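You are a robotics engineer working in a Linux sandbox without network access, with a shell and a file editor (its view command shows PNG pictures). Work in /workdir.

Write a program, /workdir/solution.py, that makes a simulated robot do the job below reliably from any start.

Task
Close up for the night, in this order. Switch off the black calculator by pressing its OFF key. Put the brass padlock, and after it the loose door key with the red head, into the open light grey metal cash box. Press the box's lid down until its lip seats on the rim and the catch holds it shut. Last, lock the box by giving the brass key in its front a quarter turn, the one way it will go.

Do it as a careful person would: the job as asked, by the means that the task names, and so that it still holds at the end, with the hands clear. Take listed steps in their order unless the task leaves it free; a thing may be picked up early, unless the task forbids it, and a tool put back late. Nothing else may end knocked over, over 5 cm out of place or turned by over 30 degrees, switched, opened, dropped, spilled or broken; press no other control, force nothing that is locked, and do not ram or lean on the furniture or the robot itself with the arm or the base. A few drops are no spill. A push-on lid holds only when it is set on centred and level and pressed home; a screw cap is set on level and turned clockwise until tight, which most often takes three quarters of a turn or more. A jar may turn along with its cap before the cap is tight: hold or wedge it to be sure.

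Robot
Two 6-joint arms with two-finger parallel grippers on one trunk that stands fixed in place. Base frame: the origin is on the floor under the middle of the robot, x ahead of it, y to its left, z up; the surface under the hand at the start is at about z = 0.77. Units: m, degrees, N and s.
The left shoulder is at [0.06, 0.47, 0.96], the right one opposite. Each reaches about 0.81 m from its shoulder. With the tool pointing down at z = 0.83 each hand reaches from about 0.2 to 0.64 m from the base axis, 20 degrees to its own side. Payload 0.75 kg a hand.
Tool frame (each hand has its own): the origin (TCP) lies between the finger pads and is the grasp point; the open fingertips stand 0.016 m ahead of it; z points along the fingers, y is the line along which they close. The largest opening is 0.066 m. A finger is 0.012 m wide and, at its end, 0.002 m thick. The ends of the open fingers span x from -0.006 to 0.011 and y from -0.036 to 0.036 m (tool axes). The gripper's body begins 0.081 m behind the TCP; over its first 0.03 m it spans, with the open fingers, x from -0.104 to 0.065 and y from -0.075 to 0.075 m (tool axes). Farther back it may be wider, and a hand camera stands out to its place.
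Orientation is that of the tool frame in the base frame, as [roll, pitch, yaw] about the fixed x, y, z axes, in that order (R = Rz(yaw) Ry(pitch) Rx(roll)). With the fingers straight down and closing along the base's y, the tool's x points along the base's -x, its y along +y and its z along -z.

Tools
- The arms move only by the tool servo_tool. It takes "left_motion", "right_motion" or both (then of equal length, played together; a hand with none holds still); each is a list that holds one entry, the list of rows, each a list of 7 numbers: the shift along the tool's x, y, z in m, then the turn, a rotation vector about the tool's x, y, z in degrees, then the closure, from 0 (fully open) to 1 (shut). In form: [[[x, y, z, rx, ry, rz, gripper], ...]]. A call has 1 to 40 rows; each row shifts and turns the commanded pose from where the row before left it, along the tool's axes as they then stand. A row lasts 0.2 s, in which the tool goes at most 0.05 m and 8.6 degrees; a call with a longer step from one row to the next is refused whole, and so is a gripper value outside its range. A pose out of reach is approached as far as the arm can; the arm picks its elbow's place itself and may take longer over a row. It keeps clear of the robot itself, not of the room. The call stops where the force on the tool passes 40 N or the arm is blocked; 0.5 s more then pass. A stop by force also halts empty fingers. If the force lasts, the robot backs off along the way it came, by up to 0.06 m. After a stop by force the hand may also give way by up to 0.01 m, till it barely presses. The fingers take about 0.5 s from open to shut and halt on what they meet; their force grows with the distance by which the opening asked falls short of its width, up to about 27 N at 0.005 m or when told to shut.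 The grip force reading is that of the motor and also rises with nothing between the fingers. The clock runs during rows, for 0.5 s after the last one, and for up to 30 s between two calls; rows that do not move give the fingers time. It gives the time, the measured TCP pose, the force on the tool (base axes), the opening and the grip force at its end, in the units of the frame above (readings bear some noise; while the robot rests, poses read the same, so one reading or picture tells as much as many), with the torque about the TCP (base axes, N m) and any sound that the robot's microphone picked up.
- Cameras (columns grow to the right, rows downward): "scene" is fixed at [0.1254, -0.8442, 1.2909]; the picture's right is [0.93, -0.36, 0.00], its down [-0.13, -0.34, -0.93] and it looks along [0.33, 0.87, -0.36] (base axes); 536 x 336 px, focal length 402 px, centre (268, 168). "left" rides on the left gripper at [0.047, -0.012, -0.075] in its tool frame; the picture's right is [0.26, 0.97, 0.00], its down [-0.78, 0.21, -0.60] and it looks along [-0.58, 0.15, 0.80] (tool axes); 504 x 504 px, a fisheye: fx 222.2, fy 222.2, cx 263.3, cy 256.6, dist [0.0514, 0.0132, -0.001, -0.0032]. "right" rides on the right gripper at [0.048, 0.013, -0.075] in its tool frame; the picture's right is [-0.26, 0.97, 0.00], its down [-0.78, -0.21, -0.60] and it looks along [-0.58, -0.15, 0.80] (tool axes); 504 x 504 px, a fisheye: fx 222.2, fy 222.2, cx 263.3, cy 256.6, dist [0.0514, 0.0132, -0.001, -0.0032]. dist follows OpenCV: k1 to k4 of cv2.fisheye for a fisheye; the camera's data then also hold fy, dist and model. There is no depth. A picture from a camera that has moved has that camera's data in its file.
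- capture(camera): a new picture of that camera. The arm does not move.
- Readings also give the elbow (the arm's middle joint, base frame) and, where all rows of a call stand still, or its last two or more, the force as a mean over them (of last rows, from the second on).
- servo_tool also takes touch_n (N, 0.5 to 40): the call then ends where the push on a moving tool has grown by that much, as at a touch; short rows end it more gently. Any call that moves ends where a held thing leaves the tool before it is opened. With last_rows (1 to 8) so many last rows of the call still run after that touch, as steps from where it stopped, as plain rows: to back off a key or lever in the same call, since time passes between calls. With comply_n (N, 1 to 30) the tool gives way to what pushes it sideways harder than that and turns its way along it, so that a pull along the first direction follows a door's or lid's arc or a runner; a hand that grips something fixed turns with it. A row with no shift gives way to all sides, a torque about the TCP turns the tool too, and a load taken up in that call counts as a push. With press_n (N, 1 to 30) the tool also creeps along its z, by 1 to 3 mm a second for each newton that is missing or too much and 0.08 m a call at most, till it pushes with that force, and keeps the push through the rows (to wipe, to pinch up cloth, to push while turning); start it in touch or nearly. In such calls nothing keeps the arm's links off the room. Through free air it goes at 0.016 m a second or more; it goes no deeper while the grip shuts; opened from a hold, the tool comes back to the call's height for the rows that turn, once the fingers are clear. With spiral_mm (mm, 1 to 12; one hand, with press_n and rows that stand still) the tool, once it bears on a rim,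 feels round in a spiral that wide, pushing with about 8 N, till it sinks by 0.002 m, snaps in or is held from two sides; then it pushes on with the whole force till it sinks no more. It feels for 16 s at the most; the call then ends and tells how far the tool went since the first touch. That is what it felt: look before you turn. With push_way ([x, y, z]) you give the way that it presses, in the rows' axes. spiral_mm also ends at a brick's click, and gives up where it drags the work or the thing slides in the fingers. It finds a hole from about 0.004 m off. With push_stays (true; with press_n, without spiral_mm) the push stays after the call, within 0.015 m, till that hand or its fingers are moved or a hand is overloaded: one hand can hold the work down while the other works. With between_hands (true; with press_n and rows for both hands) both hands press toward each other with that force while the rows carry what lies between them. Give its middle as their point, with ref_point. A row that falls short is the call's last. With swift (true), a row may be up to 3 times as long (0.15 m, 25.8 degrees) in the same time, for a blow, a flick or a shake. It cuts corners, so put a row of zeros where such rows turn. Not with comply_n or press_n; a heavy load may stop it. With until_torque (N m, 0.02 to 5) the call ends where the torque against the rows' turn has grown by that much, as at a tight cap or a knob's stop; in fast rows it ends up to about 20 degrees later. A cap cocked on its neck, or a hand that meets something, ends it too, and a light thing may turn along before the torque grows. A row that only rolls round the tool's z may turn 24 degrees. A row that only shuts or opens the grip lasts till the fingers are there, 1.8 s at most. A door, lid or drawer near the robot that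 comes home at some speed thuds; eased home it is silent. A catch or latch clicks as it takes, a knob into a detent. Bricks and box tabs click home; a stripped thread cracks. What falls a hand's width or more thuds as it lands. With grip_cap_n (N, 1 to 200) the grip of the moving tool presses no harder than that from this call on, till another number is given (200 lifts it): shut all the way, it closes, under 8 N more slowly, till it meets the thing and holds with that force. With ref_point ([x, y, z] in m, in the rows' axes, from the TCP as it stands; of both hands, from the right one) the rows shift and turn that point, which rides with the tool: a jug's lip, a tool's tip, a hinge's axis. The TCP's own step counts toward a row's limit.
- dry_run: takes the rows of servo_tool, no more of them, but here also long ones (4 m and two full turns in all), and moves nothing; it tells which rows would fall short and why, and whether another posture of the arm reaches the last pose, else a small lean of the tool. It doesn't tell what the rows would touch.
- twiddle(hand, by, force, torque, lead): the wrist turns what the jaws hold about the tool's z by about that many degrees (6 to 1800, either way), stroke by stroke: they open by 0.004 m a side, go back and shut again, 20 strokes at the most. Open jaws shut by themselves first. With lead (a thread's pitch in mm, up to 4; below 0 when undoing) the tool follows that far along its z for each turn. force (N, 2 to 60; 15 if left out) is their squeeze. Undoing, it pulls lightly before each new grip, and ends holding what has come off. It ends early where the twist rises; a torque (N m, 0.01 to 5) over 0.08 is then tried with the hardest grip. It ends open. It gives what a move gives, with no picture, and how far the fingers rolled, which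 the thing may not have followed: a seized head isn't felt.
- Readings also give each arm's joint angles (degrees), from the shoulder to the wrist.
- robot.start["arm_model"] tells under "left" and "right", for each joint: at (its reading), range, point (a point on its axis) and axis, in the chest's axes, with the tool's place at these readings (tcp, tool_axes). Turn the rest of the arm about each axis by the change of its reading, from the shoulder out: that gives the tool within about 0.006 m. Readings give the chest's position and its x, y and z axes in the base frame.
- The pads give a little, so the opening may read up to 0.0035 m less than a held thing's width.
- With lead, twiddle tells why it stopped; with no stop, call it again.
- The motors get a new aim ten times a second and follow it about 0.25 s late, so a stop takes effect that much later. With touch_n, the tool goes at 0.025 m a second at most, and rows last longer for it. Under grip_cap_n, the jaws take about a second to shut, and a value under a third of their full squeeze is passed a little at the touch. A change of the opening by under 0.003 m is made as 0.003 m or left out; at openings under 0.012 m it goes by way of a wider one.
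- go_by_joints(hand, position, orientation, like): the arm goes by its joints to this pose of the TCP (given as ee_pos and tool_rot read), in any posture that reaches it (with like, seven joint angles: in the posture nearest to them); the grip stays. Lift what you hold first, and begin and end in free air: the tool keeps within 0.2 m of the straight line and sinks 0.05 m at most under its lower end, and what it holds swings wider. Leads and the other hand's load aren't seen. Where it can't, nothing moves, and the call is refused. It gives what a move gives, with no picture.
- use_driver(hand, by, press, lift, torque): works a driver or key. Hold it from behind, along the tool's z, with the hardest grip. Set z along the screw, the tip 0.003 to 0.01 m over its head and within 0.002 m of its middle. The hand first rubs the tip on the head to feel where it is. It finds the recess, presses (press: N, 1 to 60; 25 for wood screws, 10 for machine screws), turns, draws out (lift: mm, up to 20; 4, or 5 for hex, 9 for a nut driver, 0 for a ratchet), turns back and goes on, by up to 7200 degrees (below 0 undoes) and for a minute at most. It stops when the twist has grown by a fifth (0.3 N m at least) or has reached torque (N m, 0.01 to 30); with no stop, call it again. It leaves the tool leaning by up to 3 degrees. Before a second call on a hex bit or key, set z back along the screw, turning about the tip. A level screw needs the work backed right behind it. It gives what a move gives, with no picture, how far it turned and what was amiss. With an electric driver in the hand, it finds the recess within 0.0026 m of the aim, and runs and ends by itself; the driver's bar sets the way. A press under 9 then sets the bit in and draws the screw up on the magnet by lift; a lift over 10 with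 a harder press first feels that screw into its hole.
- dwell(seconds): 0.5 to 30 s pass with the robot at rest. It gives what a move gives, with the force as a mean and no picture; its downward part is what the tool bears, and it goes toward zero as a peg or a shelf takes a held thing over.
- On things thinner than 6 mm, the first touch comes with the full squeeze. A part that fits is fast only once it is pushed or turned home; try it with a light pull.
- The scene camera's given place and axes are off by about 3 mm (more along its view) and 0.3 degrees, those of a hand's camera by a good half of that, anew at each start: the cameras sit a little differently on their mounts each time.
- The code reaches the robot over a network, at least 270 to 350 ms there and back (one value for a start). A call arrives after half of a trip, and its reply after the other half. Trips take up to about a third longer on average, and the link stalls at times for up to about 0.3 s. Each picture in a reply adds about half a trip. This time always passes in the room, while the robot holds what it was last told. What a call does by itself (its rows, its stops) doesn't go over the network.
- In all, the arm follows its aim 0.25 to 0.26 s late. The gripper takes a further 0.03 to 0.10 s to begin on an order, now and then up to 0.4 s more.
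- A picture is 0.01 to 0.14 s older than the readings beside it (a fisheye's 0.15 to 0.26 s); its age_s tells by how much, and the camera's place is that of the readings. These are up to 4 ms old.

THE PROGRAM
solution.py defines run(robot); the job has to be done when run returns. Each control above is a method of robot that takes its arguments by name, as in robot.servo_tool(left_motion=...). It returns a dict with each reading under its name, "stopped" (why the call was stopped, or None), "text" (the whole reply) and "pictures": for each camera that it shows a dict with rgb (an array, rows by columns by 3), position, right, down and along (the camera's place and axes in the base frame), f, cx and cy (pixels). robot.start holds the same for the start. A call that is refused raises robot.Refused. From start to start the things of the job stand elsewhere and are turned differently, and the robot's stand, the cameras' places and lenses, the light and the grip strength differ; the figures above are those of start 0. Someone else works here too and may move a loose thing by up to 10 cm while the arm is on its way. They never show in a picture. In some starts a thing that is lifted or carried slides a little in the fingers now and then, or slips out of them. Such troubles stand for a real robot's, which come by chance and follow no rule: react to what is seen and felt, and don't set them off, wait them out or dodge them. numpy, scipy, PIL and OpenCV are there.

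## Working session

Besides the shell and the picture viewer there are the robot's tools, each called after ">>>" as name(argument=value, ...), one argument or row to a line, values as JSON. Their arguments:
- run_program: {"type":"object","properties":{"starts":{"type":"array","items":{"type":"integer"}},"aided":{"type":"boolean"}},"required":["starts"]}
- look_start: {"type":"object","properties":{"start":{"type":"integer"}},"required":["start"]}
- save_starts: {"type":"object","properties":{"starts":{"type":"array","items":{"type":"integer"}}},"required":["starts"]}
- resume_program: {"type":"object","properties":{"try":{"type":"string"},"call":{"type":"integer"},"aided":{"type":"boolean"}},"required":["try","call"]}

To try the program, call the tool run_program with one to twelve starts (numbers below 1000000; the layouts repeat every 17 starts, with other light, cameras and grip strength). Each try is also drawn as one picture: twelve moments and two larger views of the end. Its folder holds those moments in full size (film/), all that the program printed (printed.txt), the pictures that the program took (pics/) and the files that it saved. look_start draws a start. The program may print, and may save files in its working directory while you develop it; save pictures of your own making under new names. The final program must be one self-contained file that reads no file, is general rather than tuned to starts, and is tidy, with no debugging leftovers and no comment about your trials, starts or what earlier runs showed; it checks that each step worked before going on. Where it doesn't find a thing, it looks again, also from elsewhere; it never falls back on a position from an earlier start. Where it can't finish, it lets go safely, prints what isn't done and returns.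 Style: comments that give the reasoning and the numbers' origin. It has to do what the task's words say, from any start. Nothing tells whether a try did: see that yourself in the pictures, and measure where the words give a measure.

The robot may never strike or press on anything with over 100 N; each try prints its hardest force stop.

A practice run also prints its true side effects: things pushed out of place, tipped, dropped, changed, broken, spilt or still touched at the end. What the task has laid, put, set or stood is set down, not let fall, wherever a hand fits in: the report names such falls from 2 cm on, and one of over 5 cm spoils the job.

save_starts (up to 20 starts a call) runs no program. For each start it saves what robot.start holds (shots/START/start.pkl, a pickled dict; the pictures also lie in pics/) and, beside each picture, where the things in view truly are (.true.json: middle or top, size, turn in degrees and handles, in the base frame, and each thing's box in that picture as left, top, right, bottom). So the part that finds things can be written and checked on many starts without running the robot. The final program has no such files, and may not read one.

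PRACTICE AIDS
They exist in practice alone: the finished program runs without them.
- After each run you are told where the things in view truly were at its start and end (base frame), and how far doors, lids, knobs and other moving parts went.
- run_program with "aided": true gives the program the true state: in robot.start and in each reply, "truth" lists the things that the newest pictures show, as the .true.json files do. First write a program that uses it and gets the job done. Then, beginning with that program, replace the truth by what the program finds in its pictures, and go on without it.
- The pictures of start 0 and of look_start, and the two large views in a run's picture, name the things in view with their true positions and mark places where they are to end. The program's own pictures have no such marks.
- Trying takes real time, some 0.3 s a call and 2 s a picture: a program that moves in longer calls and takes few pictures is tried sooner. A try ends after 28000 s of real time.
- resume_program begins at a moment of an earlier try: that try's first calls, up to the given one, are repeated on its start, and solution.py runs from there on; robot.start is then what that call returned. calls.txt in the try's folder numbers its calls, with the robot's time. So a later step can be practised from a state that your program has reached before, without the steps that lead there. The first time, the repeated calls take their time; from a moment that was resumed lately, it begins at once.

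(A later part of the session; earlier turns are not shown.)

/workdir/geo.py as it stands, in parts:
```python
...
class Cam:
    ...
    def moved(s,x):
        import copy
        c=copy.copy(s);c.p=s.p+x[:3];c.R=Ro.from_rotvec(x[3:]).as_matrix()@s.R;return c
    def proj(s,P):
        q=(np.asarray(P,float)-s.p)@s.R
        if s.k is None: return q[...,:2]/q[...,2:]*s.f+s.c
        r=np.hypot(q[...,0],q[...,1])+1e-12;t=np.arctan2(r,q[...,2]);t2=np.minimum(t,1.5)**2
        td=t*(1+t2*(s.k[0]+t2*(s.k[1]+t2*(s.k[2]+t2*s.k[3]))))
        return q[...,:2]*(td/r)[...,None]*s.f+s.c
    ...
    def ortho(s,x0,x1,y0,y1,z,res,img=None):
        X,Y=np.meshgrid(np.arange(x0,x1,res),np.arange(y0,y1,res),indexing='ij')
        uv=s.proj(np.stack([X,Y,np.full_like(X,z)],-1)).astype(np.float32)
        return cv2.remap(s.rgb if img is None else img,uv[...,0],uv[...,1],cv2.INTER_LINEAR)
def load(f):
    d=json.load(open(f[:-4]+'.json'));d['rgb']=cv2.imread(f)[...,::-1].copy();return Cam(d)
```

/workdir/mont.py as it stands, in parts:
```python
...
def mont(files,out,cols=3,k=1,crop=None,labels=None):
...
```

View /workdir/v/a.png

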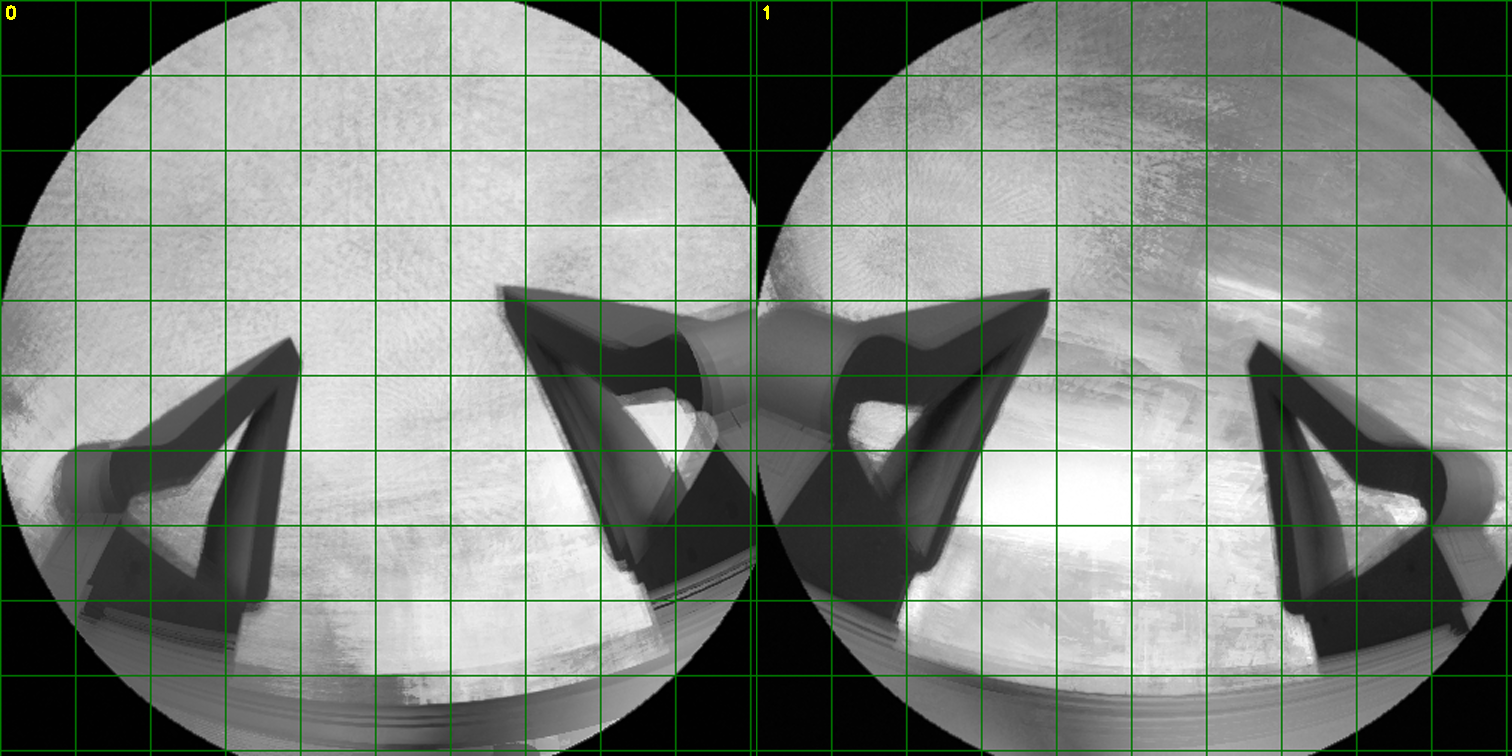

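```bash
cd /workdir; cat > reg.py <<'E'
from geo import *
import pickle,copy
from scipy.optimize import least_squares
ZT=.771
def views(run):
    L=pickle.load(open(run+'/log.pkl','rb'));V=[];last=None
    for n,k,o in L:
        if 'right_ee_pos' in o: last=o
        for h,d in o.get('pictures',{}).items():
            if h=='scene': continue
            c=Cam(d);c.h=h;c.tp=np.array(last[h+'_ee_pos']);c.tR=Ro.from_euler('xyz',last[h+'_tool_rot'],degrees=True).as_matrix()
            c.q=np.array(last[h+'_joint angles']);c.gap=last[h+'_finger_gap'];c.F=np.array(last[h+'_ft_force']);c.T=np.array(last[h+'_torque'])
            c.mask=mask(c);V.append(c)
    return V,L
def mask(c):
    m=np.zeros(c.rgb.shape[:2],np.uint8);cv2.circle(m,(263,257),258,255,-1)
    for s in(-1,1):
        g=c.gap/2
        P=np.array([[x,s*(g+y),z] for xs,ys,z in[((-.008,.009),(-.002,.005),.019),((-.018,.017),(-.002,.04),-.04),((-.028,.02),(-.004,.04),-.082)] for x in xs for y in ys])
        t=np.linspace(0,1,6)[:,None,None,None];P=(P[:,None]*t+P[None]*(1-t)).reshape(-1,3)
        cv2.fillConvexPoly(m,cv2.convexHull(c.proj(c.tp+P@c.tR.T).astype(np.int32)),0)
    y=np.linspace(-.2,.2,41);P=np.stack([y*0-.035,y,y*0-.05],1)
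    u=c.proj(c.tp+P@c.tR.T);u=u[np.argsort(u[:,0])]
    cv2.fillPoly(m,[np.vstack([u,[[600,600],[-100,600]]]).astype(np.int32)],0)
    return m
X0,X1,Y0,Y1,RES=.2,.85,-.6,.2,.001
def band(c):
    g=cv2.cvtColor(c.rgb,cv2.COLOR_RGB2GRAY).astype(np.float32)
    o=c.ortho(X0,X1,Y0,Y1,ZT,RES,g);m=c.ortho(X0,X1,Y0,Y1,ZT,RES,c.mask)>250
    X,Y=np.meshgrid(np.arange(X0,X1,RES),np.arange(Y0,Y1,RES),indexing='ij')
    d=np.sqrt((X-c.p[0])**2+(Y-c.p[1])**2+(ZT-c.p[2])**2);px=d*d/(c.p[2]-ZT)/222
    m&=px<.0035
    o=np.log(o+10);o=cv2.GaussianBlur(o,(0,0),1.2)-cv2.GaussianBlur(o,(0,0),6)
    return o*m,m
def match(a,b,r,h=14):
    A,ma=a.ort;B,mb=b.ort
    both=cv2.erode((ma&mb).astype(np.uint8),np.ones((2*h+1,)*2,np.uint8),borderValue=0)
    pts=cv2.goodFeaturesToTrack(A,120,.05,16,mask=both,blockSize=15)
    out=[]
    if pts is None: return np.zeros((0,5))
    Bp=np.pad(B,r+h)
    for u,v in pts[:,0].astype(int):
        s=cv2.matchTemplate(Bp[v:v+2*(r+h)+1,u:u+2*(r+h)+1],A[v-h:v+h+1,u-h:u+h+1],cv2.TM_CCOEFF_NORMED)
        _,mx,_,(i,j)=cv2.minMaxLoc(s)
        if mx<.6 or not(0<i<2*r and 0<j<2*r): continue
        di=.5*(s[j,i+1]-s[j,i-1])/(2*mx-s[j,i+1]-s[j,i-1]+1e-9);dj=.5*(s[j+1,i]-s[j-1,i])/(2*mx-s[j+1,i]-s[j-1,i]+1e-9)
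        out.append([X0+v*RES,Y0+u*RES,X0+(v+j+dj-r)*RES,Y0+(u+i+di-r)*RES,mx])
    return np.array(out).reshape(-1,5)
def up(p): return np.c_[p,np.full(len(p),ZT)]
def ba(V,ties,x0,sp=.01,sr=.05,anch=None):
    def f(x):
        C=[v.moved(x[6*i:6*i+6]) for i,v in enumerate(V)];r=[]
        for i,j,ua,ub in ties:
            da=ua@C[i].R.T;db=ub@C[j].R.T
            r.append(((C[i].p+da*((ZT-C[i].p[2])/da[:,2:]))-(C[j].p+db*((ZT-C[j].p[2])/db[:,2:])))[:,:2].ravel()/(.002*(C[i].p[2]+C[j].p[2]-2*ZT)))
        return np.concatenate(r)
    x=x0.copy();W=np.tile([1/sp]*3+[1/sr]*3,len(V))
    for it in range(12):
        C=[v.moved(x[6*i:6*i+6]) for i,v in enumerate(V)]
        H=np.diag(W**2);g=W**2*x;res=[]
        def hj(c,u):
            d=u@c.R.T;t=(ZT-c.p[2])/d[:,2:];P=c.p+d*t
            M=np.zeros((len(u),2,3));M[:,0,0]=M[:,1,1]=1;M[:,:,2]=-d[:,:2]/d[:,2:]
            e=d*t;S=np.stack([np.cross(a,e) for a in np.eye(3)],2)
            return P[:,:2],np.concatenate([M,M@S],2)
        for i,j,ua,ub in ties:
            Pa,Ja=hj(C[i],ua);Pb,Jb=hj(C[j],ub);r=Pa-Pb;s=.0015*(C[i].p[2]+C[j].p[2]-2*ZT)*(8 if it<2 else 3 if it<4 else 1)
            w=1/(s*s+(r*r).sum(1))**2*s*s;J=np.concatenate([Ja,-Jb],2);ix=np.r_[6*i:6*i+6,6*j:6*j+6]
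            H[np.ix_(ix,ix)]+=np.einsum('n,nab,nac->bc',w,J,J);g[ix]+=np.einsum('n,nab,na->b',w,J,r);res.append(np.linalg.norm(r,axis=1))
        for i,u,P in anch or []:
            Pa,Ja=hj(C[i],u);r=Pa-P;ix=np.r_[6*i:6*i+6]
            H[np.ix_(ix,ix)]+=np.einsum('nab,nac->bc',Ja,Ja)/.0003**2;g[ix]+=np.einsum('nab,na->b',Ja,r)/.0003**2
        x-=np.linalg.solve(H,g)
    return x,res,np.sqrt(np.diag(np.linalg.inv(H)))
def solve(V):
    x=np.zeros(6*len(V))
    for r in(45,12,4):
        C=[v.moved(x[6*i:6*i+6]) for i,v in enumerate(V)]
        for c in C: c.ort=band(c)
        ties=[]
        for i in range(len(V)):
            ov=[(np.abs(C[i].ort[0])*C[j].ort[1]).sum() if j!=i else 0 for j in range(len(V))]
            for j in np.argsort(ov)[::-1][:4]:
                m=match(C[i],C[j],r)
                if len(m)<8: continue
                if r>20:
                    _,inl=cv2.estimateAffine2D(m[:,:2]*1000,m[:,2:4]*1000,ransacReprojThreshold=3);m=m[inl[:,0]>0]
                    if len(m)<8: continue
                def loc(c,p): d=(up(p)-c.p)@c.R;return d/np.linalg.norm(d,axis=1,keepdims=True)
                ties.append((i,j,loc(C[i],m[:,:2]),loc(C[j],m[:,2:4])))
        x,res,sd=ba(V,ties,x)
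        print(r,len(ties),np.median(np.concatenate(res))*1000,len(np.concatenate(res)))
    return x,ties,sd
E
cat > /tmp/a.py <<'E'
import sys;sys.path.insert(0,'/workdir')
from reg import *;from mont import mont
for s in [7,4,16]:
    V,L=views(f'runs/004_start{s}')
    x,ties,sd=solve(V)
    pickle.dump((x,ties,sd),open(f'runs/004_start{s}/ba.pkl','wb'))
    if s==7:
      for i,v in enumerate(V):
        c=v.moved(x[6*i:6*i+6]);dR=c.R@v.R.T;tp=c.p+dR@(v.tp-v.p)
        print(v.h[0],v.tp.round(2),((tp-v.tp)*1000).round(1),np.degrees(x[6*i+3:6*i+6]).round(1),np.degrees(v.tR.T@x[6*i+3:6*i+6]).round(1),(sd[6*i+3:6*i+5]*57).round(2))
mont([np.where(v.mask[...,None]>0,v.rgb,v.rgb//2+[0,60,0]).astype(np.uint8)[...,::-1] for v in V[:2]],'v/a.png',2,1)
E
time python3 /tmp/a.py
```

```text
45 119 0.22100901065153092 6512
12 120 0.13205527700805986 8367
4 119 0.12119770907979624 8068
r [ 0.31 -0.17  1.1 ] [ 4.  -0.  -7.3] [-4.1 -2.9  0.8] [ 4.1 -2.9 -0.8] [0.06 0.04]
l [0.27 0.09 1.1 ] [ 9.2  4.6 -4.2] [-0.4  3.4 -1.5] [0.4 3.4 1.5] [0.13 0.15]
r [ 0.35 -0.2   1.05] [ 1.5 -1.9 -6.1] [-4.4 -2.4  1.5] [ 4.4 -2.5 -1.6] [0.05 0.04]
r [ 0.45 -0.25  0.98] [-4.3 -4.3 -4.3] [-4.8 -1.4  2.2] [ 4.8 -1.4 -2.2] [0.06 0.05]
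r [ 0.4  -0.12  0.95] [ 2.7 -4.5 -5.2] [-4.2 -2.6  2.2] [ 4.2 -2.6 -2.2] [0.04 0.03]
r [ 0.35 -0.3   0.92] [-3.4 -1.  -3.6] [-4.4 -1.2  3.6] [ 4.4 -1.2 -3.6] [0.06 0.05]
r [ 0.42 -0.2   0.88] [-1.6 -3.1 -3.3] [-4.3 -1.5  3.4] [ 3.4  3.  -3.4] [0.07 0.07]
r [ 0.42 -0.2   0.88] [-2.1 -4.3 -3.5] [-4.5 -1.8  3.5] [ 0.7 -4.8 -3.5] [0.05 0.05]
r [ 0.42 -0.2   0.88] [-3.4 -4.4 -3.5] [-4.4 -1.5  3.5] [-4.4 -1.8 -3.4] [0.04 0.05]
r [ 0.42 -0.2   0.88] [-6.3  3.1 -5.3] [-4.8 -2.2  4. ] [ 2.6 -0.6 -6.1] [0.04 0.03]
r [ 0.47 -0.15  0.82] [-1.2 -6.3 -2.7] [-4.3 -1.8  3.3] [ 4.3 -1.8 -3.3] [0.04 0.04]
r [ 0.4  -0.2   0.82] [-1.5 -2.5 -2.6] [-3.9 -1.6  4.2] [ 3.9 -1.6 -4.2] [0.04 0.03]
r [ 0.3  -0.15  0.82] [ 3.7  0.2 -3.3] [-3.3 -2.3  4.4] [ 3.3 -2.2 -4.4] [0.04 0.04]
r [ 0.55 -0.2   0.93] [-6.1 -7.7 -3.8] [-4.9 -1.4  1.5] [ 4.8 -1.3 -1.8] [0.07 0.07]
r [ 0.62 -0.19  0.88] [-7.9 -8.4 -3.9] [-5.5 -1.4  1.9] [ 4.8 -1.  -3.5] [0.08 0.08]
r [ 0.66 -0.18  0.83] [-7.  -7.1 -5.2] [-6.1  1.1  2.4] [ 4.5  1.8 -4.5] [0.1  0.11]
r [ 0.66 -0.18  0.83] [-9.4 -6.8 -3.6] [-5.7 -1.2  2.4] [ 3.8  1.7 -4.8] [0.07 0.06]
r [ 0.66 -0.18  0.83] [-10.   -7.4  -4.2] [-6.  -1.4  2.2] [ 1.7 -4.2 -4.8] [0.1 0.1]
r [ 0.5  -0.2   0.98] [-4.3 -6.2 -4.8] [-4.7 -1.6  1.4] [ 4.7 -1.6 -1.4] [0.06 0.06]
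r [ 0.43 -0.05  0.98] [ 3.5 -6.  -6.2] [-4.3 -3.1  1.1] [ 4.2 -3.  -1.8] [0.04 0.05]
r [0.46 0.02 0.88] [ 3.4 -6.9 -5.5] [-4.6 -3.7  1.8] [ 3.9 -2.9 -3.7] [0.1  0.19]
r [ 0.42 -0.2   1.  ] [-1.3 -3.9 -5.4] [-4.6 -2.   1.9] [ 4.6 -2.  -1.9] [0.05 0.04]
l [0.35 0.1  1.05] [ 7.3  0.3 -3.3] [-0.9  3.4 -1.1] [0.9 3.3 1.2] [0.09 0.11]
l [0.42 0.03 1.  ] [ 4.3 -0.8 -3.5] [-1.   3.5 -1.1] [1.1 3.7 0.3] [0.06 0.07]
l [ 0.36 -0.05  0.95] [ 3.5  3.8 -2.5] [-0.5  3.6 -0.8] [ 0.5  3.7 -0.2] [0.05 0.04]
l [0.35 0.07 0.9 ] [ 6.9  0.1 -0.4] [-0.7  3.3  0.1] [ 0.7  3.3 -0.1] [0.14 0.19]
l [0.37 0.07 0.86] [11.7  1.5 -2.9] [-0.8  3.3  1. ] [ 0.2  2.6 -2.4] [0.07 0.1 ]
l [0.38 0.07 0.84] [13.   1.6 -3.3] [-0.8  3.2  1.2] [-0.1  2.1 -2.8] [0.08 0.11]
l [0.36 0.12 0.9 ] [ 8.8 -1.1 -1.1] [-0.9  3.3  0.6] [ 2.3  2.3 -1.1] [0.13 0.16]
l [0.45 0.15 1.05] [ 7.2 -5.5 -4.1] [-1.7  3.1 -1.4] [1.7 3.2 1.2] [0.13 0.12]
l [0.58 0.2  1.05] [ 0. -0.  0.] [0. 0. 0.] [0. 0. 0.] [2.85 2.85]
45 120 0.17713325703124666 7939
12 120 0.12362878915657394 8924
4 120 0.11330500313052233 8603
45 120 0.19070571528782299 7560
12 120 0.10926038265077133 9096
4 120 0.09950563657194712 8694
real	0m56.387s
user	0m52.892s
sys	0m5.269s
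```

View /workdir/v/a.png

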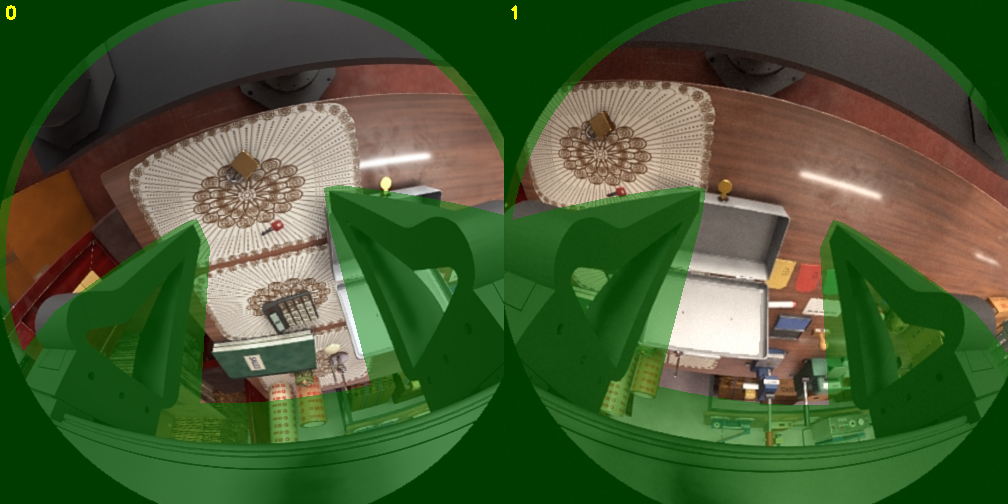

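```bash
cd /workdir; cat > kin.py <<'E'
from geo import *
IX=[0,1,3,4,5,6]
class Kin:
    def __init__(s,m,chest=np.array([0,0,.96])):
        s.at=np.array(m['at'])[IX];s.pt=np.array(m['point'])[IX]+chest;a=np.array(m['axis'])[IX];s.ax=a/np.linalg.norm(a,axis=1,keepdims=True)
        s.tcp=np.array(m['tcp'])+chest;s.R=np.array(m['tool_axes']).T;s.rng=np.array(m['range'])[IX]
    def fk(s,q):
        R=np.eye(3);t=np.zeros(3);A=[];P=[]
        for i in range(6):
            A.append(R@s.ax[i]);P.append(R@s.pt[i]+t)
            Ri=Ro.from_rotvec(s.ax[i]*np.radians(q[i]-s.at[i])).as_matrix()
            t=t+R@(s.pt[i]-Ri@s.pt[i]);R=R@Ri
        p=R@s.tcp+t;A=np.array(A);P=np.array(P)
        return p,R@s.R,np.vstack([np.cross(A,p-P).T,A.T]),A,P
E
cat > /tmp/a.py <<'E'
import sys;sys.path.insert(0,'/workdir')
from reg import *;from kin import *
for s in [7,4,16]:
    V,L=views(f'runs/004_start{s}')
    x,ties,sd=pickle.load(open(f'runs/004_start{s}/ba.pkl','rb'))
    K={h:Kin(L[0][2]['arm_model'][h]) for h in['left','right']}
    A=[];B=[];W=[];tag=[]
    for i,v in enumerate(V):
        if sd[6*i+3]>.01: continue
        p,R,J,ax,P=K[v.h].fk(v.q[IX])
        Jc=J.copy();Jc[:3]=np.cross(ax,v.p-P).T
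        coms=[(P[1]+P[2])/2,(P[2]+P[4])/2,(P[4]*.6+p*.4)];ms=[.8,.7,.8];first=[1,2,4]
        tau=np.array([sum(np.cross(c-P[j],[0,0,-9.8*m])@ax[j] for c,m,f in zip(coms,ms,[1,3,5]) if f>=j) for j in range(6)])
        M=np.zeros((6,4+2*21));o=4+21*(v.h=='left')
        M[0,0]=M[1,1]=1;d=v.p-[.4,-.1,ZT];M[:3,2]=np.cross([0,0,1],d);M[5,2]=1;M[:3,3]=d
        M[:,o:o+6]=Jc;M[:3,o+6:o+9]=v.tR;M[3:,o+9:o+12]=v.tR;M[:,o+12:o+18]=Jc*tau;M[:3,o+18:o+21]=np.eye(3)
        A.append(M);B.append(x[6*i:6*i+6]);tag.append(v.h[0]);
        if i==0:print('fk',(p-v.tp)*1000,tau)
    w=np.array([1000]*3+[300]*3);A=np.array(A);B=np.array(B)
    for name,comp,base in [('offs',1e-7,1e-7),('comp',.01,1e-7),('comp+base',.01,.01)]:
        pr=np.r_[.02,.02,.05,.03,np.tile(np.r_[[.05]*6,[.0015]*3,[.003]*3,[comp]*6,[base]*3],2)]
        th=np.linalg.lstsq(np.vstack([(A*w[:,None]).reshape(-1,len(pr)),np.diag(1/pr)]),np.r_[(B*w).ravel(),pr*0],rcond=None)[0]
        r=(B-A@th)*np.array([1000]*3+[57.3]*3)
        print(s,name,'rms',np.sqrt((r**2).mean(0)).round(2),'max',np.abs(r).max(0).round(1))
        if name=='comp' or name=='offs':
          print('  gauge',th[:4])
          for o in(4,25): print('  off',np.degrees(th[o:o+6]).round(2),'mount',(th[o+6:o+9]*1000).round(1),np.degrees(th[o+9:o+12]).round(2),'comp',np.degrees(th[o+12:o+18]).round(2))
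E
time python3 /tmp/a.py
```

```text
fk [-0.4899  0.2258  0.3756] [ 0.      5.1069  3.3355 -0.0016 -0.0064  0.    ]
7 offs rms [1.02 0.79 0.62 0.08 0.45 0.07] max [4.3 1.8 2.4 0.3 2.4 0.2]
  gauge [ 0.0031  0.0003 -0.043  -0.0176]
  off [ 1.54  0.13 -0.25 -4.9   1.56 -2.29] mount [-0.1  0.1  0.5] [-0.1  -0.08 -0.01] comp [-0.  0.  0. -0.  0. -0.]
  off [-0.84 -0.01 -0.4   3.11  1.82  0.91] mount [ 0.2 -0.8 -0.6] [0.09 0.08 0.01] comp [ 0.  0. -0. -0.  0.  0.]
7 comp rms [1.03 0.78 0.6  0.08 0.42 0.07] max [4.5 1.8 2.3 0.2 2.1 0.2]
  gauge [ 0.0032  0.0004 -0.0428 -0.017 ]
  off [ 1.54  0.1  -0.26 -4.89  1.52 -2.28] mount [-0.1  0.1  1.1] [-0.1  -0.11 -0.01] comp [-0.   -0.    0.01 -0.02  1.26 -0.  ]
  off [-0.83 -0.1  -0.22  3.11  1.82  0.9 ] mount [ 0.1 -0.8 -0.4] [0.09 0.08 0.01] comp [-0.    0.01 -0.06 -0.    0.07  0.  ]
7 comp+base rms [1.02 0.77 0.6  0.08 0.42 0.07] max [4.4 1.7 2.3 0.2 2.1 0.2]
fk [-0.1167 -0.1513  0.0069] [ 0.      4.7369  3.2325  0.0013 -0.0064 -0.    ]
4 offs rms [0.33 0.25 0.3  0.05 0.06 0.04] max [0.7 0.5 0.6 0.1 0.2 0.1]
  gauge [-0.0015  0.0043  0.0287 -0.0175]
  off [-0.75  0.14 -0.13  0.33  1.48  2.82] mount [-0.2 -0.7  1.2] [ 0.15 -0.21  0.02] comp [ 0. -0. -0. -0.  0.  0.]
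  off [ 0.77 -0.22  0.09 -0.24 -1.87 -0.65] mount [-0.  -0.   0.2] [-0.05 -0.04  0.  ] comp [ 0.  0.  0.  0.  0. -0.]
4 comp rms [0.33 0.25 0.26 0.05 0.07 0.04] max [0.8 0.5 0.5 0.1 0.2 0.1]
  gauge [-0.0015  0.0041  0.0285 -0.0174]
  off [-0.73  0.22 -0.18  0.33  1.47  2.83] mount [-0.2 -0.7  1.1] [ 0.15 -0.21  0.02] comp [ 0.   -0.01  0.01 -0.01  0.03  0.  ]
  off [ 0.76 -0.46  0.22 -0.24 -1.9  -0.65] mount [-0.  -0.1  0.4] [-0.05 -0.04  0.  ] comp [-0.    0.03 -0.03  0.    0.09 -0.  ]
4 comp+base rms [0.31 0.25 0.2  0.05 0.06 0.04] max [0.8 0.5 0.4 0.1 0.2 0.1]
fk [-0.2322  0.3038 -0.1646] [ 0.      4.5345  3.3478 -0.0005 -0.0076 -0.    ]
16 offs rms [0.34 0.27 0.33 0.06 0.07 0.05] max [1.  0.7 0.7 0.1 0.2 0.1]
  gauge [-0.001  -0.0039  0.007  -0.0206]
  off [-0.47  0.38 -0.82  2.75 -0.02 -1.23] mount [ 0.6  0.8 -2. ] [-0.03 -0.04 -0.01] comp [ 0.  0.  0. -0.  0.  0.]
  off [ 0.82  0.15  0.03 -4.01  0.45 -1.49] mount [ 0.2 -0.7 -1.4] [-0.08 -0.01  0.01] comp [ 0.  0.  0. -0.  0.  0.]
16 comp rms [0.34 0.25 0.32 0.05 0.06 0.06] max [1.  0.7 0.8 0.1 0.2 0.1]
  gauge [-0.0009 -0.0038  0.007  -0.0208]
  off [-0.48  0.25 -0.78  2.75 -0.01 -1.23] mount [ 0.6  0.8 -1.7] [-0.03 -0.04 -0.01] comp [-0.    0.01 -0.   -0.    0.34  0.  ]
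  off [ 0.82 -0.21  0.26 -4.01  0.46 -1.48] mount [ 0.3 -0.7 -1.3] [-0.08 -0.    0.01] comp [-0.    0.05 -0.07 -0.    0.04  0.  ]
16 comp+base rms [0.36 0.25 0.33 0.05 0.06 0.05] max [0.9 0.6 0.8 0.1 0.2 0.1]
real	0m0.646s
user	0m0.664s
sys	0m0.137s
```

```bash
cd /workdir; cat >> kin.py <<'E'
    def ik(s,p,R,q):
        q=np.array(q,float)
        for _ in range(30):
            p0,R0,J,_,_=s.fk(q);e=np.r_[p-p0,Ro.from_matrix(R@R0.T).as_rotvec()]
            if np.abs(e).max()<1e-6: break
            q+=np.clip(np.degrees(np.linalg.solve(J.T@J+1e-6*np.eye(6),J.T@e)),-15,15)
        return q
E
cat > /tmp/a.py <<'E'
import sys;sys.path.insert(0,'/workdir')
from reg import *;from kin import *
np.set_printoptions(precision=2,suppress=True,linewidth=200,formatter={'float':lambda x:'%6.2f'%x})
L=pickle.load(open('runs/004_start4/log.pkl','rb'))
h='right';K=Kin(L[0][2]['arm_model'][h]);o=L[0][2]
p=np.array(o[h+'_ee_pos']);R=np.diag([-1.,1,-1]);q0=np.array(o[h+'_joint angles'])[IX];p[2]+=.004
c=0
for n,k,o in L[1:]:
    if n!='servo_tool' or h+'_motion' not in k: continue
    for r in k[h+'_motion'][0]:
        p=p+R@r[:3];R=R@Ro.from_rotvec(r[3:6],degrees=True).as_matrix()
    q=np.array(o[h+'_joint angles'])[IX];qc=K.ik(p,R,q);J=K.fk(q)[2]
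    tau=J.T@np.r_[o[h+'_ft_force'],o[h+'_torque']]
    c+=1
    if c<46:print('dq',q-q0,'lag',qc-q,'tau',tau,((p-o[h+'_ee_pos'])*1000).round(0).astype(int))
    q0=q
E
time python3 /tmp/a.py
```

```text
dq [-12.30  -2.10  21.70   0.10 -19.00 -12.10] lag [ -0.08  -1.35  -0.44   0.15   0.09  -0.13] tau [  0.10  -0.01  -4.27   0.02  -2.69   0.04] [ 0  0 11]
dq [ -0.40  -1.10   0.20   0.20  -0.20  -0.50] lag [  0.30  -1.29  -0.69  -0.18   0.21   0.27] tau [  0.28   0.17  -3.54   0.05  -2.27   0.01] [-1  1 12]
dq [  0.30  -0.10   0.00  -0.30   0.00   0.20] lag [  0.37  -1.17  -0.90  -0.17   0.37   0.44] tau [ -0.42   1.41  -1.30  -0.14  -1.79  -0.00] [-1  1 12]
dq [-13.60  11.80  -4.90   0.30  -7.70 -13.60] lag [  0.22   0.21  -0.28  -0.05  -0.81   0.25] tau [  0.44   1.48   4.64   0.10   2.98   0.00] [3 3 0]
dq [ -0.10   1.60  -0.10  -0.10  -1.70  -0.10] lag [  0.33   0.23   0.29  -0.19  -0.23   0.41] tau [ -0.17  -1.66  -1.14   0.04   0.30   0.04] [-1  1 -3]
dq [  0.00   0.30   0.60  -0.10   0.20   0.00] lag [  0.46  -0.14   0.22  -0.32   0.08   0.59] tau [  0.06  -1.85  -2.07   0.19  -0.67   0.02] [-2  1  0]
dq [ 17.90   5.70  -2.50  -0.10  -2.40  17.90] lag [  0.53   0.52  -1.34  -0.19   0.16   0.66] tau [ -0.23   1.06   4.66  -0.01   3.29   0.00] [2 7 3]
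dq [  0.30   1.00  -2.20  -0.20   0.20   0.50] lag [  0.39   0.04  -0.64   0.05   0.10   0.31] tau [ -0.46   1.63   5.07  -0.09   2.82  -0.02] [0 4 3]
dq [  0.10   0.10   0.20   0.00   0.00   0.00] lag [  0.10  -0.58  -0.10   0.19   0.03  -0.02] tau [ -0.24  -1.78  -3.07  -0.01  -1.31  -0.00] [-1  1  5]
dq [-18.80 -22.70  38.10   0.60 -14.80 -19.10] lag [ -0.34  -1.02  -0.11  -0.03  -0.18  -0.33] tau [  0.31   0.26  -3.60   0.07  -2.12  -0.02] [ 3 -1  6]
dq [ -0.30  -0.50   0.00  -0.30   0.00  -0.40] lag [ -0.54  -1.01  -0.33  -0.06  -0.20  -0.17] tau [  0.25   0.92  -1.81   0.29  -1.55   0.07] [ 4 -2  7]
dq [ -0.60  -0.10   0.00   0.10  -0.10  -0.20] lag [ -0.04  -0.92  -0.48  -0.29  -0.23   0.28] tau [  0.26   1.43   0.07   0.06  -0.41  -0.01] [5 1 8]
dq [  9.10  20.60 -21.50  -0.70  -0.40 -50.00] lag [  0.20   0.33  -1.14  -0.08   0.49  -0.24] tau [  0.30   1.35   4.90   0.30   2.50   0.06] [3 4 3]
dq [  0.50   1.20  -0.40   0.10   0.30  -0.60] lag [  0.08   0.33  -1.04   0.23   0.51  -0.16] tau [  0.17   0.95   4.31  -0.01   2.25  -0.02] [3 3 3]
dq [  0.00   0.10   0.00   0.50   0.00  -0.30] lag [ -0.10   0.23  -0.96   0.09   0.49   0.10] tau [  0.41  -0.30   1.76   0.07   1.58  -0.02] [4 1 3]
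dq [ -0.40   0.20  -0.40   0.20   0.10 119.60] lag [  0.10   0.03  -0.54  -0.19   0.36   0.73] tau [  0.39   0.54   3.27   0.02   1.76  -0.06] [2 2 3]
dq [  0.00   0.00   0.00  -0.20   0.20   0.80] lag [  0.34  -0.20  -0.17  -0.22   0.02   0.58] tau [ -0.37  -0.19   1.08  -0.02   0.54   0.02] [0 2 3]
dq [  0.20   0.00   0.20   0.00  -0.10   0.20] lag [  0.36  -0.44   0.01  -0.34  -0.11   0.26] tau [ -0.45  -1.22  -2.44  -0.04  -0.93   0.06] [0 2 3]
dq [  0.00   0.00   0.30   0.20  -0.30  83.40] lag [  0.36  -0.76   0.05  -0.64  -0.05  66.50] tau [  0.23   1.58   3.88  -0.10   1.67  -0.09] [0 1 6]
dq [ -0.50   0.00   0.00   0.50   0.00  -0.10] lag [  1.00  -0.95  -0.17  -1.60   0.53 133.05] tau [  0.52   0.63   2.36   0.05   1.09  -0.06] [0 2 8]
dq [ -0.30   0.00   0.00   0.30  -0.20   0.00] lag [  1.04  -0.60  -1.16  -1.47   2.15 -161.91] tau [ -0.09  -0.98  -1.94  -0.21  -0.61  -0.11] [-1  3 10]
dq [  0.90 -12.00  25.70  -1.80 -42.50 -142.20] lag [-30.00   0.99  -1.25  30.00  14.64 -30.00] tau [  0.38   1.04  -3.33  -0.02  -1.56  -0.06] [ 3  0 18]
dq [  0.00  -1.00   0.00   1.10  -0.10  -2.00] lag [-30.00   2.73  -4.15  30.00  17.70 -30.00] tau [  0.44   2.29  -0.17  -0.04  -0.32  -0.09] [ 1 -3 19]
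dq [ -0.10  -0.10   0.00   0.20   0.10  -0.30] lag [-30.00   2.90  -4.48  30.00  18.29 -30.00] tau [  0.40   3.60   2.09  -0.00   0.27  -0.05] [-1 -2 20]
dq [  1.60  28.30 -42.30  -0.90  42.30   3.20] lag [ -1.57 -22.33  36.37   1.88 -11.08 -167.15] tau [ -0.64   1.27   4.75  -0.33   2.89  -0.07] [-122  -84    8]
dq [  0.30   1.60  -0.40   0.20   0.30  -0.30] lag [ -2.23 -22.51  38.09   0.90 -15.65 -167.23] tau [ -0.01  -0.91   1.02  -0.10   1.32  -0.05] [-114  -88    6]
dq [  0.10   0.60  -0.20   0.30   0.20   0.00] lag [ -2.43 -22.84  38.35   0.40 -16.33 -167.29] tau [ -0.04   0.93   4.54  -0.16   2.73  -0.06] [-111  -90    8]
dq [ -0.30 -12.20  24.00   0.00 -10.80  -0.80] lag [ -4.31   1.72  -7.15   0.60   3.99 -168.90] tau [  0.40   0.25  -4.12   0.30  -2.51   0.09] [ 41 -10  17]
dq [ -0.30  -2.00   1.40   0.00  -0.90  -0.20] lag [ -3.98   3.60 -10.44   1.04   8.32 -168.59] tau [  0.34   0.10  -4.35   0.13  -2.54  -0.03] [40 -6 18]
dq [  0.00   0.00   0.10   0.00  -0.10   0.30] lag [ -4.07   3.24 -10.07   1.21   8.31 -168.96] tau [  0.07   1.10  -1.69   0.07  -1.25   0.00] [39 -7 18]
dq [ 15.50  -5.40   9.40  -1.00  -4.10  16.30] lag [-32.25  16.45 -32.80   1.93  18.05 -197.80] tau [ -0.35   0.31  -4.36  -0.10  -2.50   0.04] [ 214 -135   16]
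dq [  0.40  -0.60   0.40   0.20   0.10   0.00] lag [-32.62  17.53 -34.31   1.15  18.32 -197.71] tau [ -0.36   0.68  -3.46  -0.25  -2.69  -0.04] [ 223 -136   15]
dq [ -0.10  -0.10   0.40   0.70   0.00  -0.80] lag [-32.24  17.71 -34.67   0.07  17.82 -196.26] tau [  0.50   0.54  -3.69   0.07  -2.76  -0.06] [ 226 -134   14]
dq [-24.60  20.30 -60.50   0.70  39.40 -24.20] lag [ 22.58 -35.07  52.44  -0.15 -15.92 -141.70] tau [  0.31   2.53   5.77  -0.02   3.98   0.05] [-247   36    7]
dq [ -0.10   2.30  -2.00  -0.50   0.50  -0.10] lag [ 23.31 -37.86  57.26   0.48 -19.82 -141.24] tau [  0.16   1.57   5.33   0.18   4.30  -0.01] [-257   37    8]
dq [  0.10   0.50  -0.80  -0.30   0.30   0.10] lag [ 22.90 -38.70  58.48   1.08 -20.28 -141.88] tau [ -0.72   2.34   6.03  -0.19   4.39  -0.03] [-260   35    8]
dq [ -1.40   8.70  -5.10  -0.20 -16.10  -1.40] lag [ 28.94 -43.19  69.95  11.29  -5.03 -141.03] tau [ -0.29   0.42   2.62  -0.17   2.63  -0.01] [-396   30   11]
dq [ -0.20   0.00   0.50   0.40  -0.90  -0.40] lag [ 29.19 -42.88  68.51  11.10  -3.07 -140.47] tau [  0.47  -2.78  -4.01   0.04  -2.44  -0.02] [-397   33   17]
dq [ -0.20   0.10   0.90  -0.10  -0.20  -0.10] lag [ 29.17 -43.31  66.82  11.31  -1.72 -140.41] tau [ -0.33  -1.97  -5.40   0.03  -4.17   0.07] [-394   37   28]
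dq [ -0.70   2.80   0.70  -0.40 -14.40  -0.40] lag [ 32.00 -40.29  69.52 200.32 -119.90  36.27] tau [ -0.01   2.33   5.57   0.10   4.33   0.02] [-476   35   11]
dq [ -0.10   2.60  -1.80   0.30  -0.40  -0.20] lag [-147.17 -199.24  72.56 246.06 -253.47 -69.30] tau [  0.06   3.04   6.38  -0.09   4.53  -0.03] [-482   36   10]
dq [ -0.10   0.10  -0.10   0.10   0.40  -0.50] lag [ 32.74 -40.74  72.61 199.76 -115.57  36.22] tau [  0.18  -1.63  -0.89  -0.07  -0.00  -0.07] [-478   36    9]
dq [  0.00   0.10   1.00  -0.10  -0.70 -29.30] lag [-147.50 -199.59  71.55 243.82 -253.10 -71.99] tau [  0.11  -1.75  -2.64   0.10  -1.55   0.06] [-475   37   15]
dq [  0.00   0.00  -0.10   0.00   0.50  -0.60] lag [ 32.38 -41.66  71.52 199.73 -116.51  36.03] tau [ -0.21   3.36   5.23  -0.16   3.29  -0.03] [-474   36   21]
dq [  0.00   0.00   0.00   0.00  -0.30   0.00] lag [ 32.23 -42.36  71.35 199.97 -117.56  36.22] tau [ -0.54  -1.13  -3.66  -0.16  -2.79  -0.03] [-477   35   26]
real	0m0.689s
user	0m0.806s
sys	0m0.064s
```

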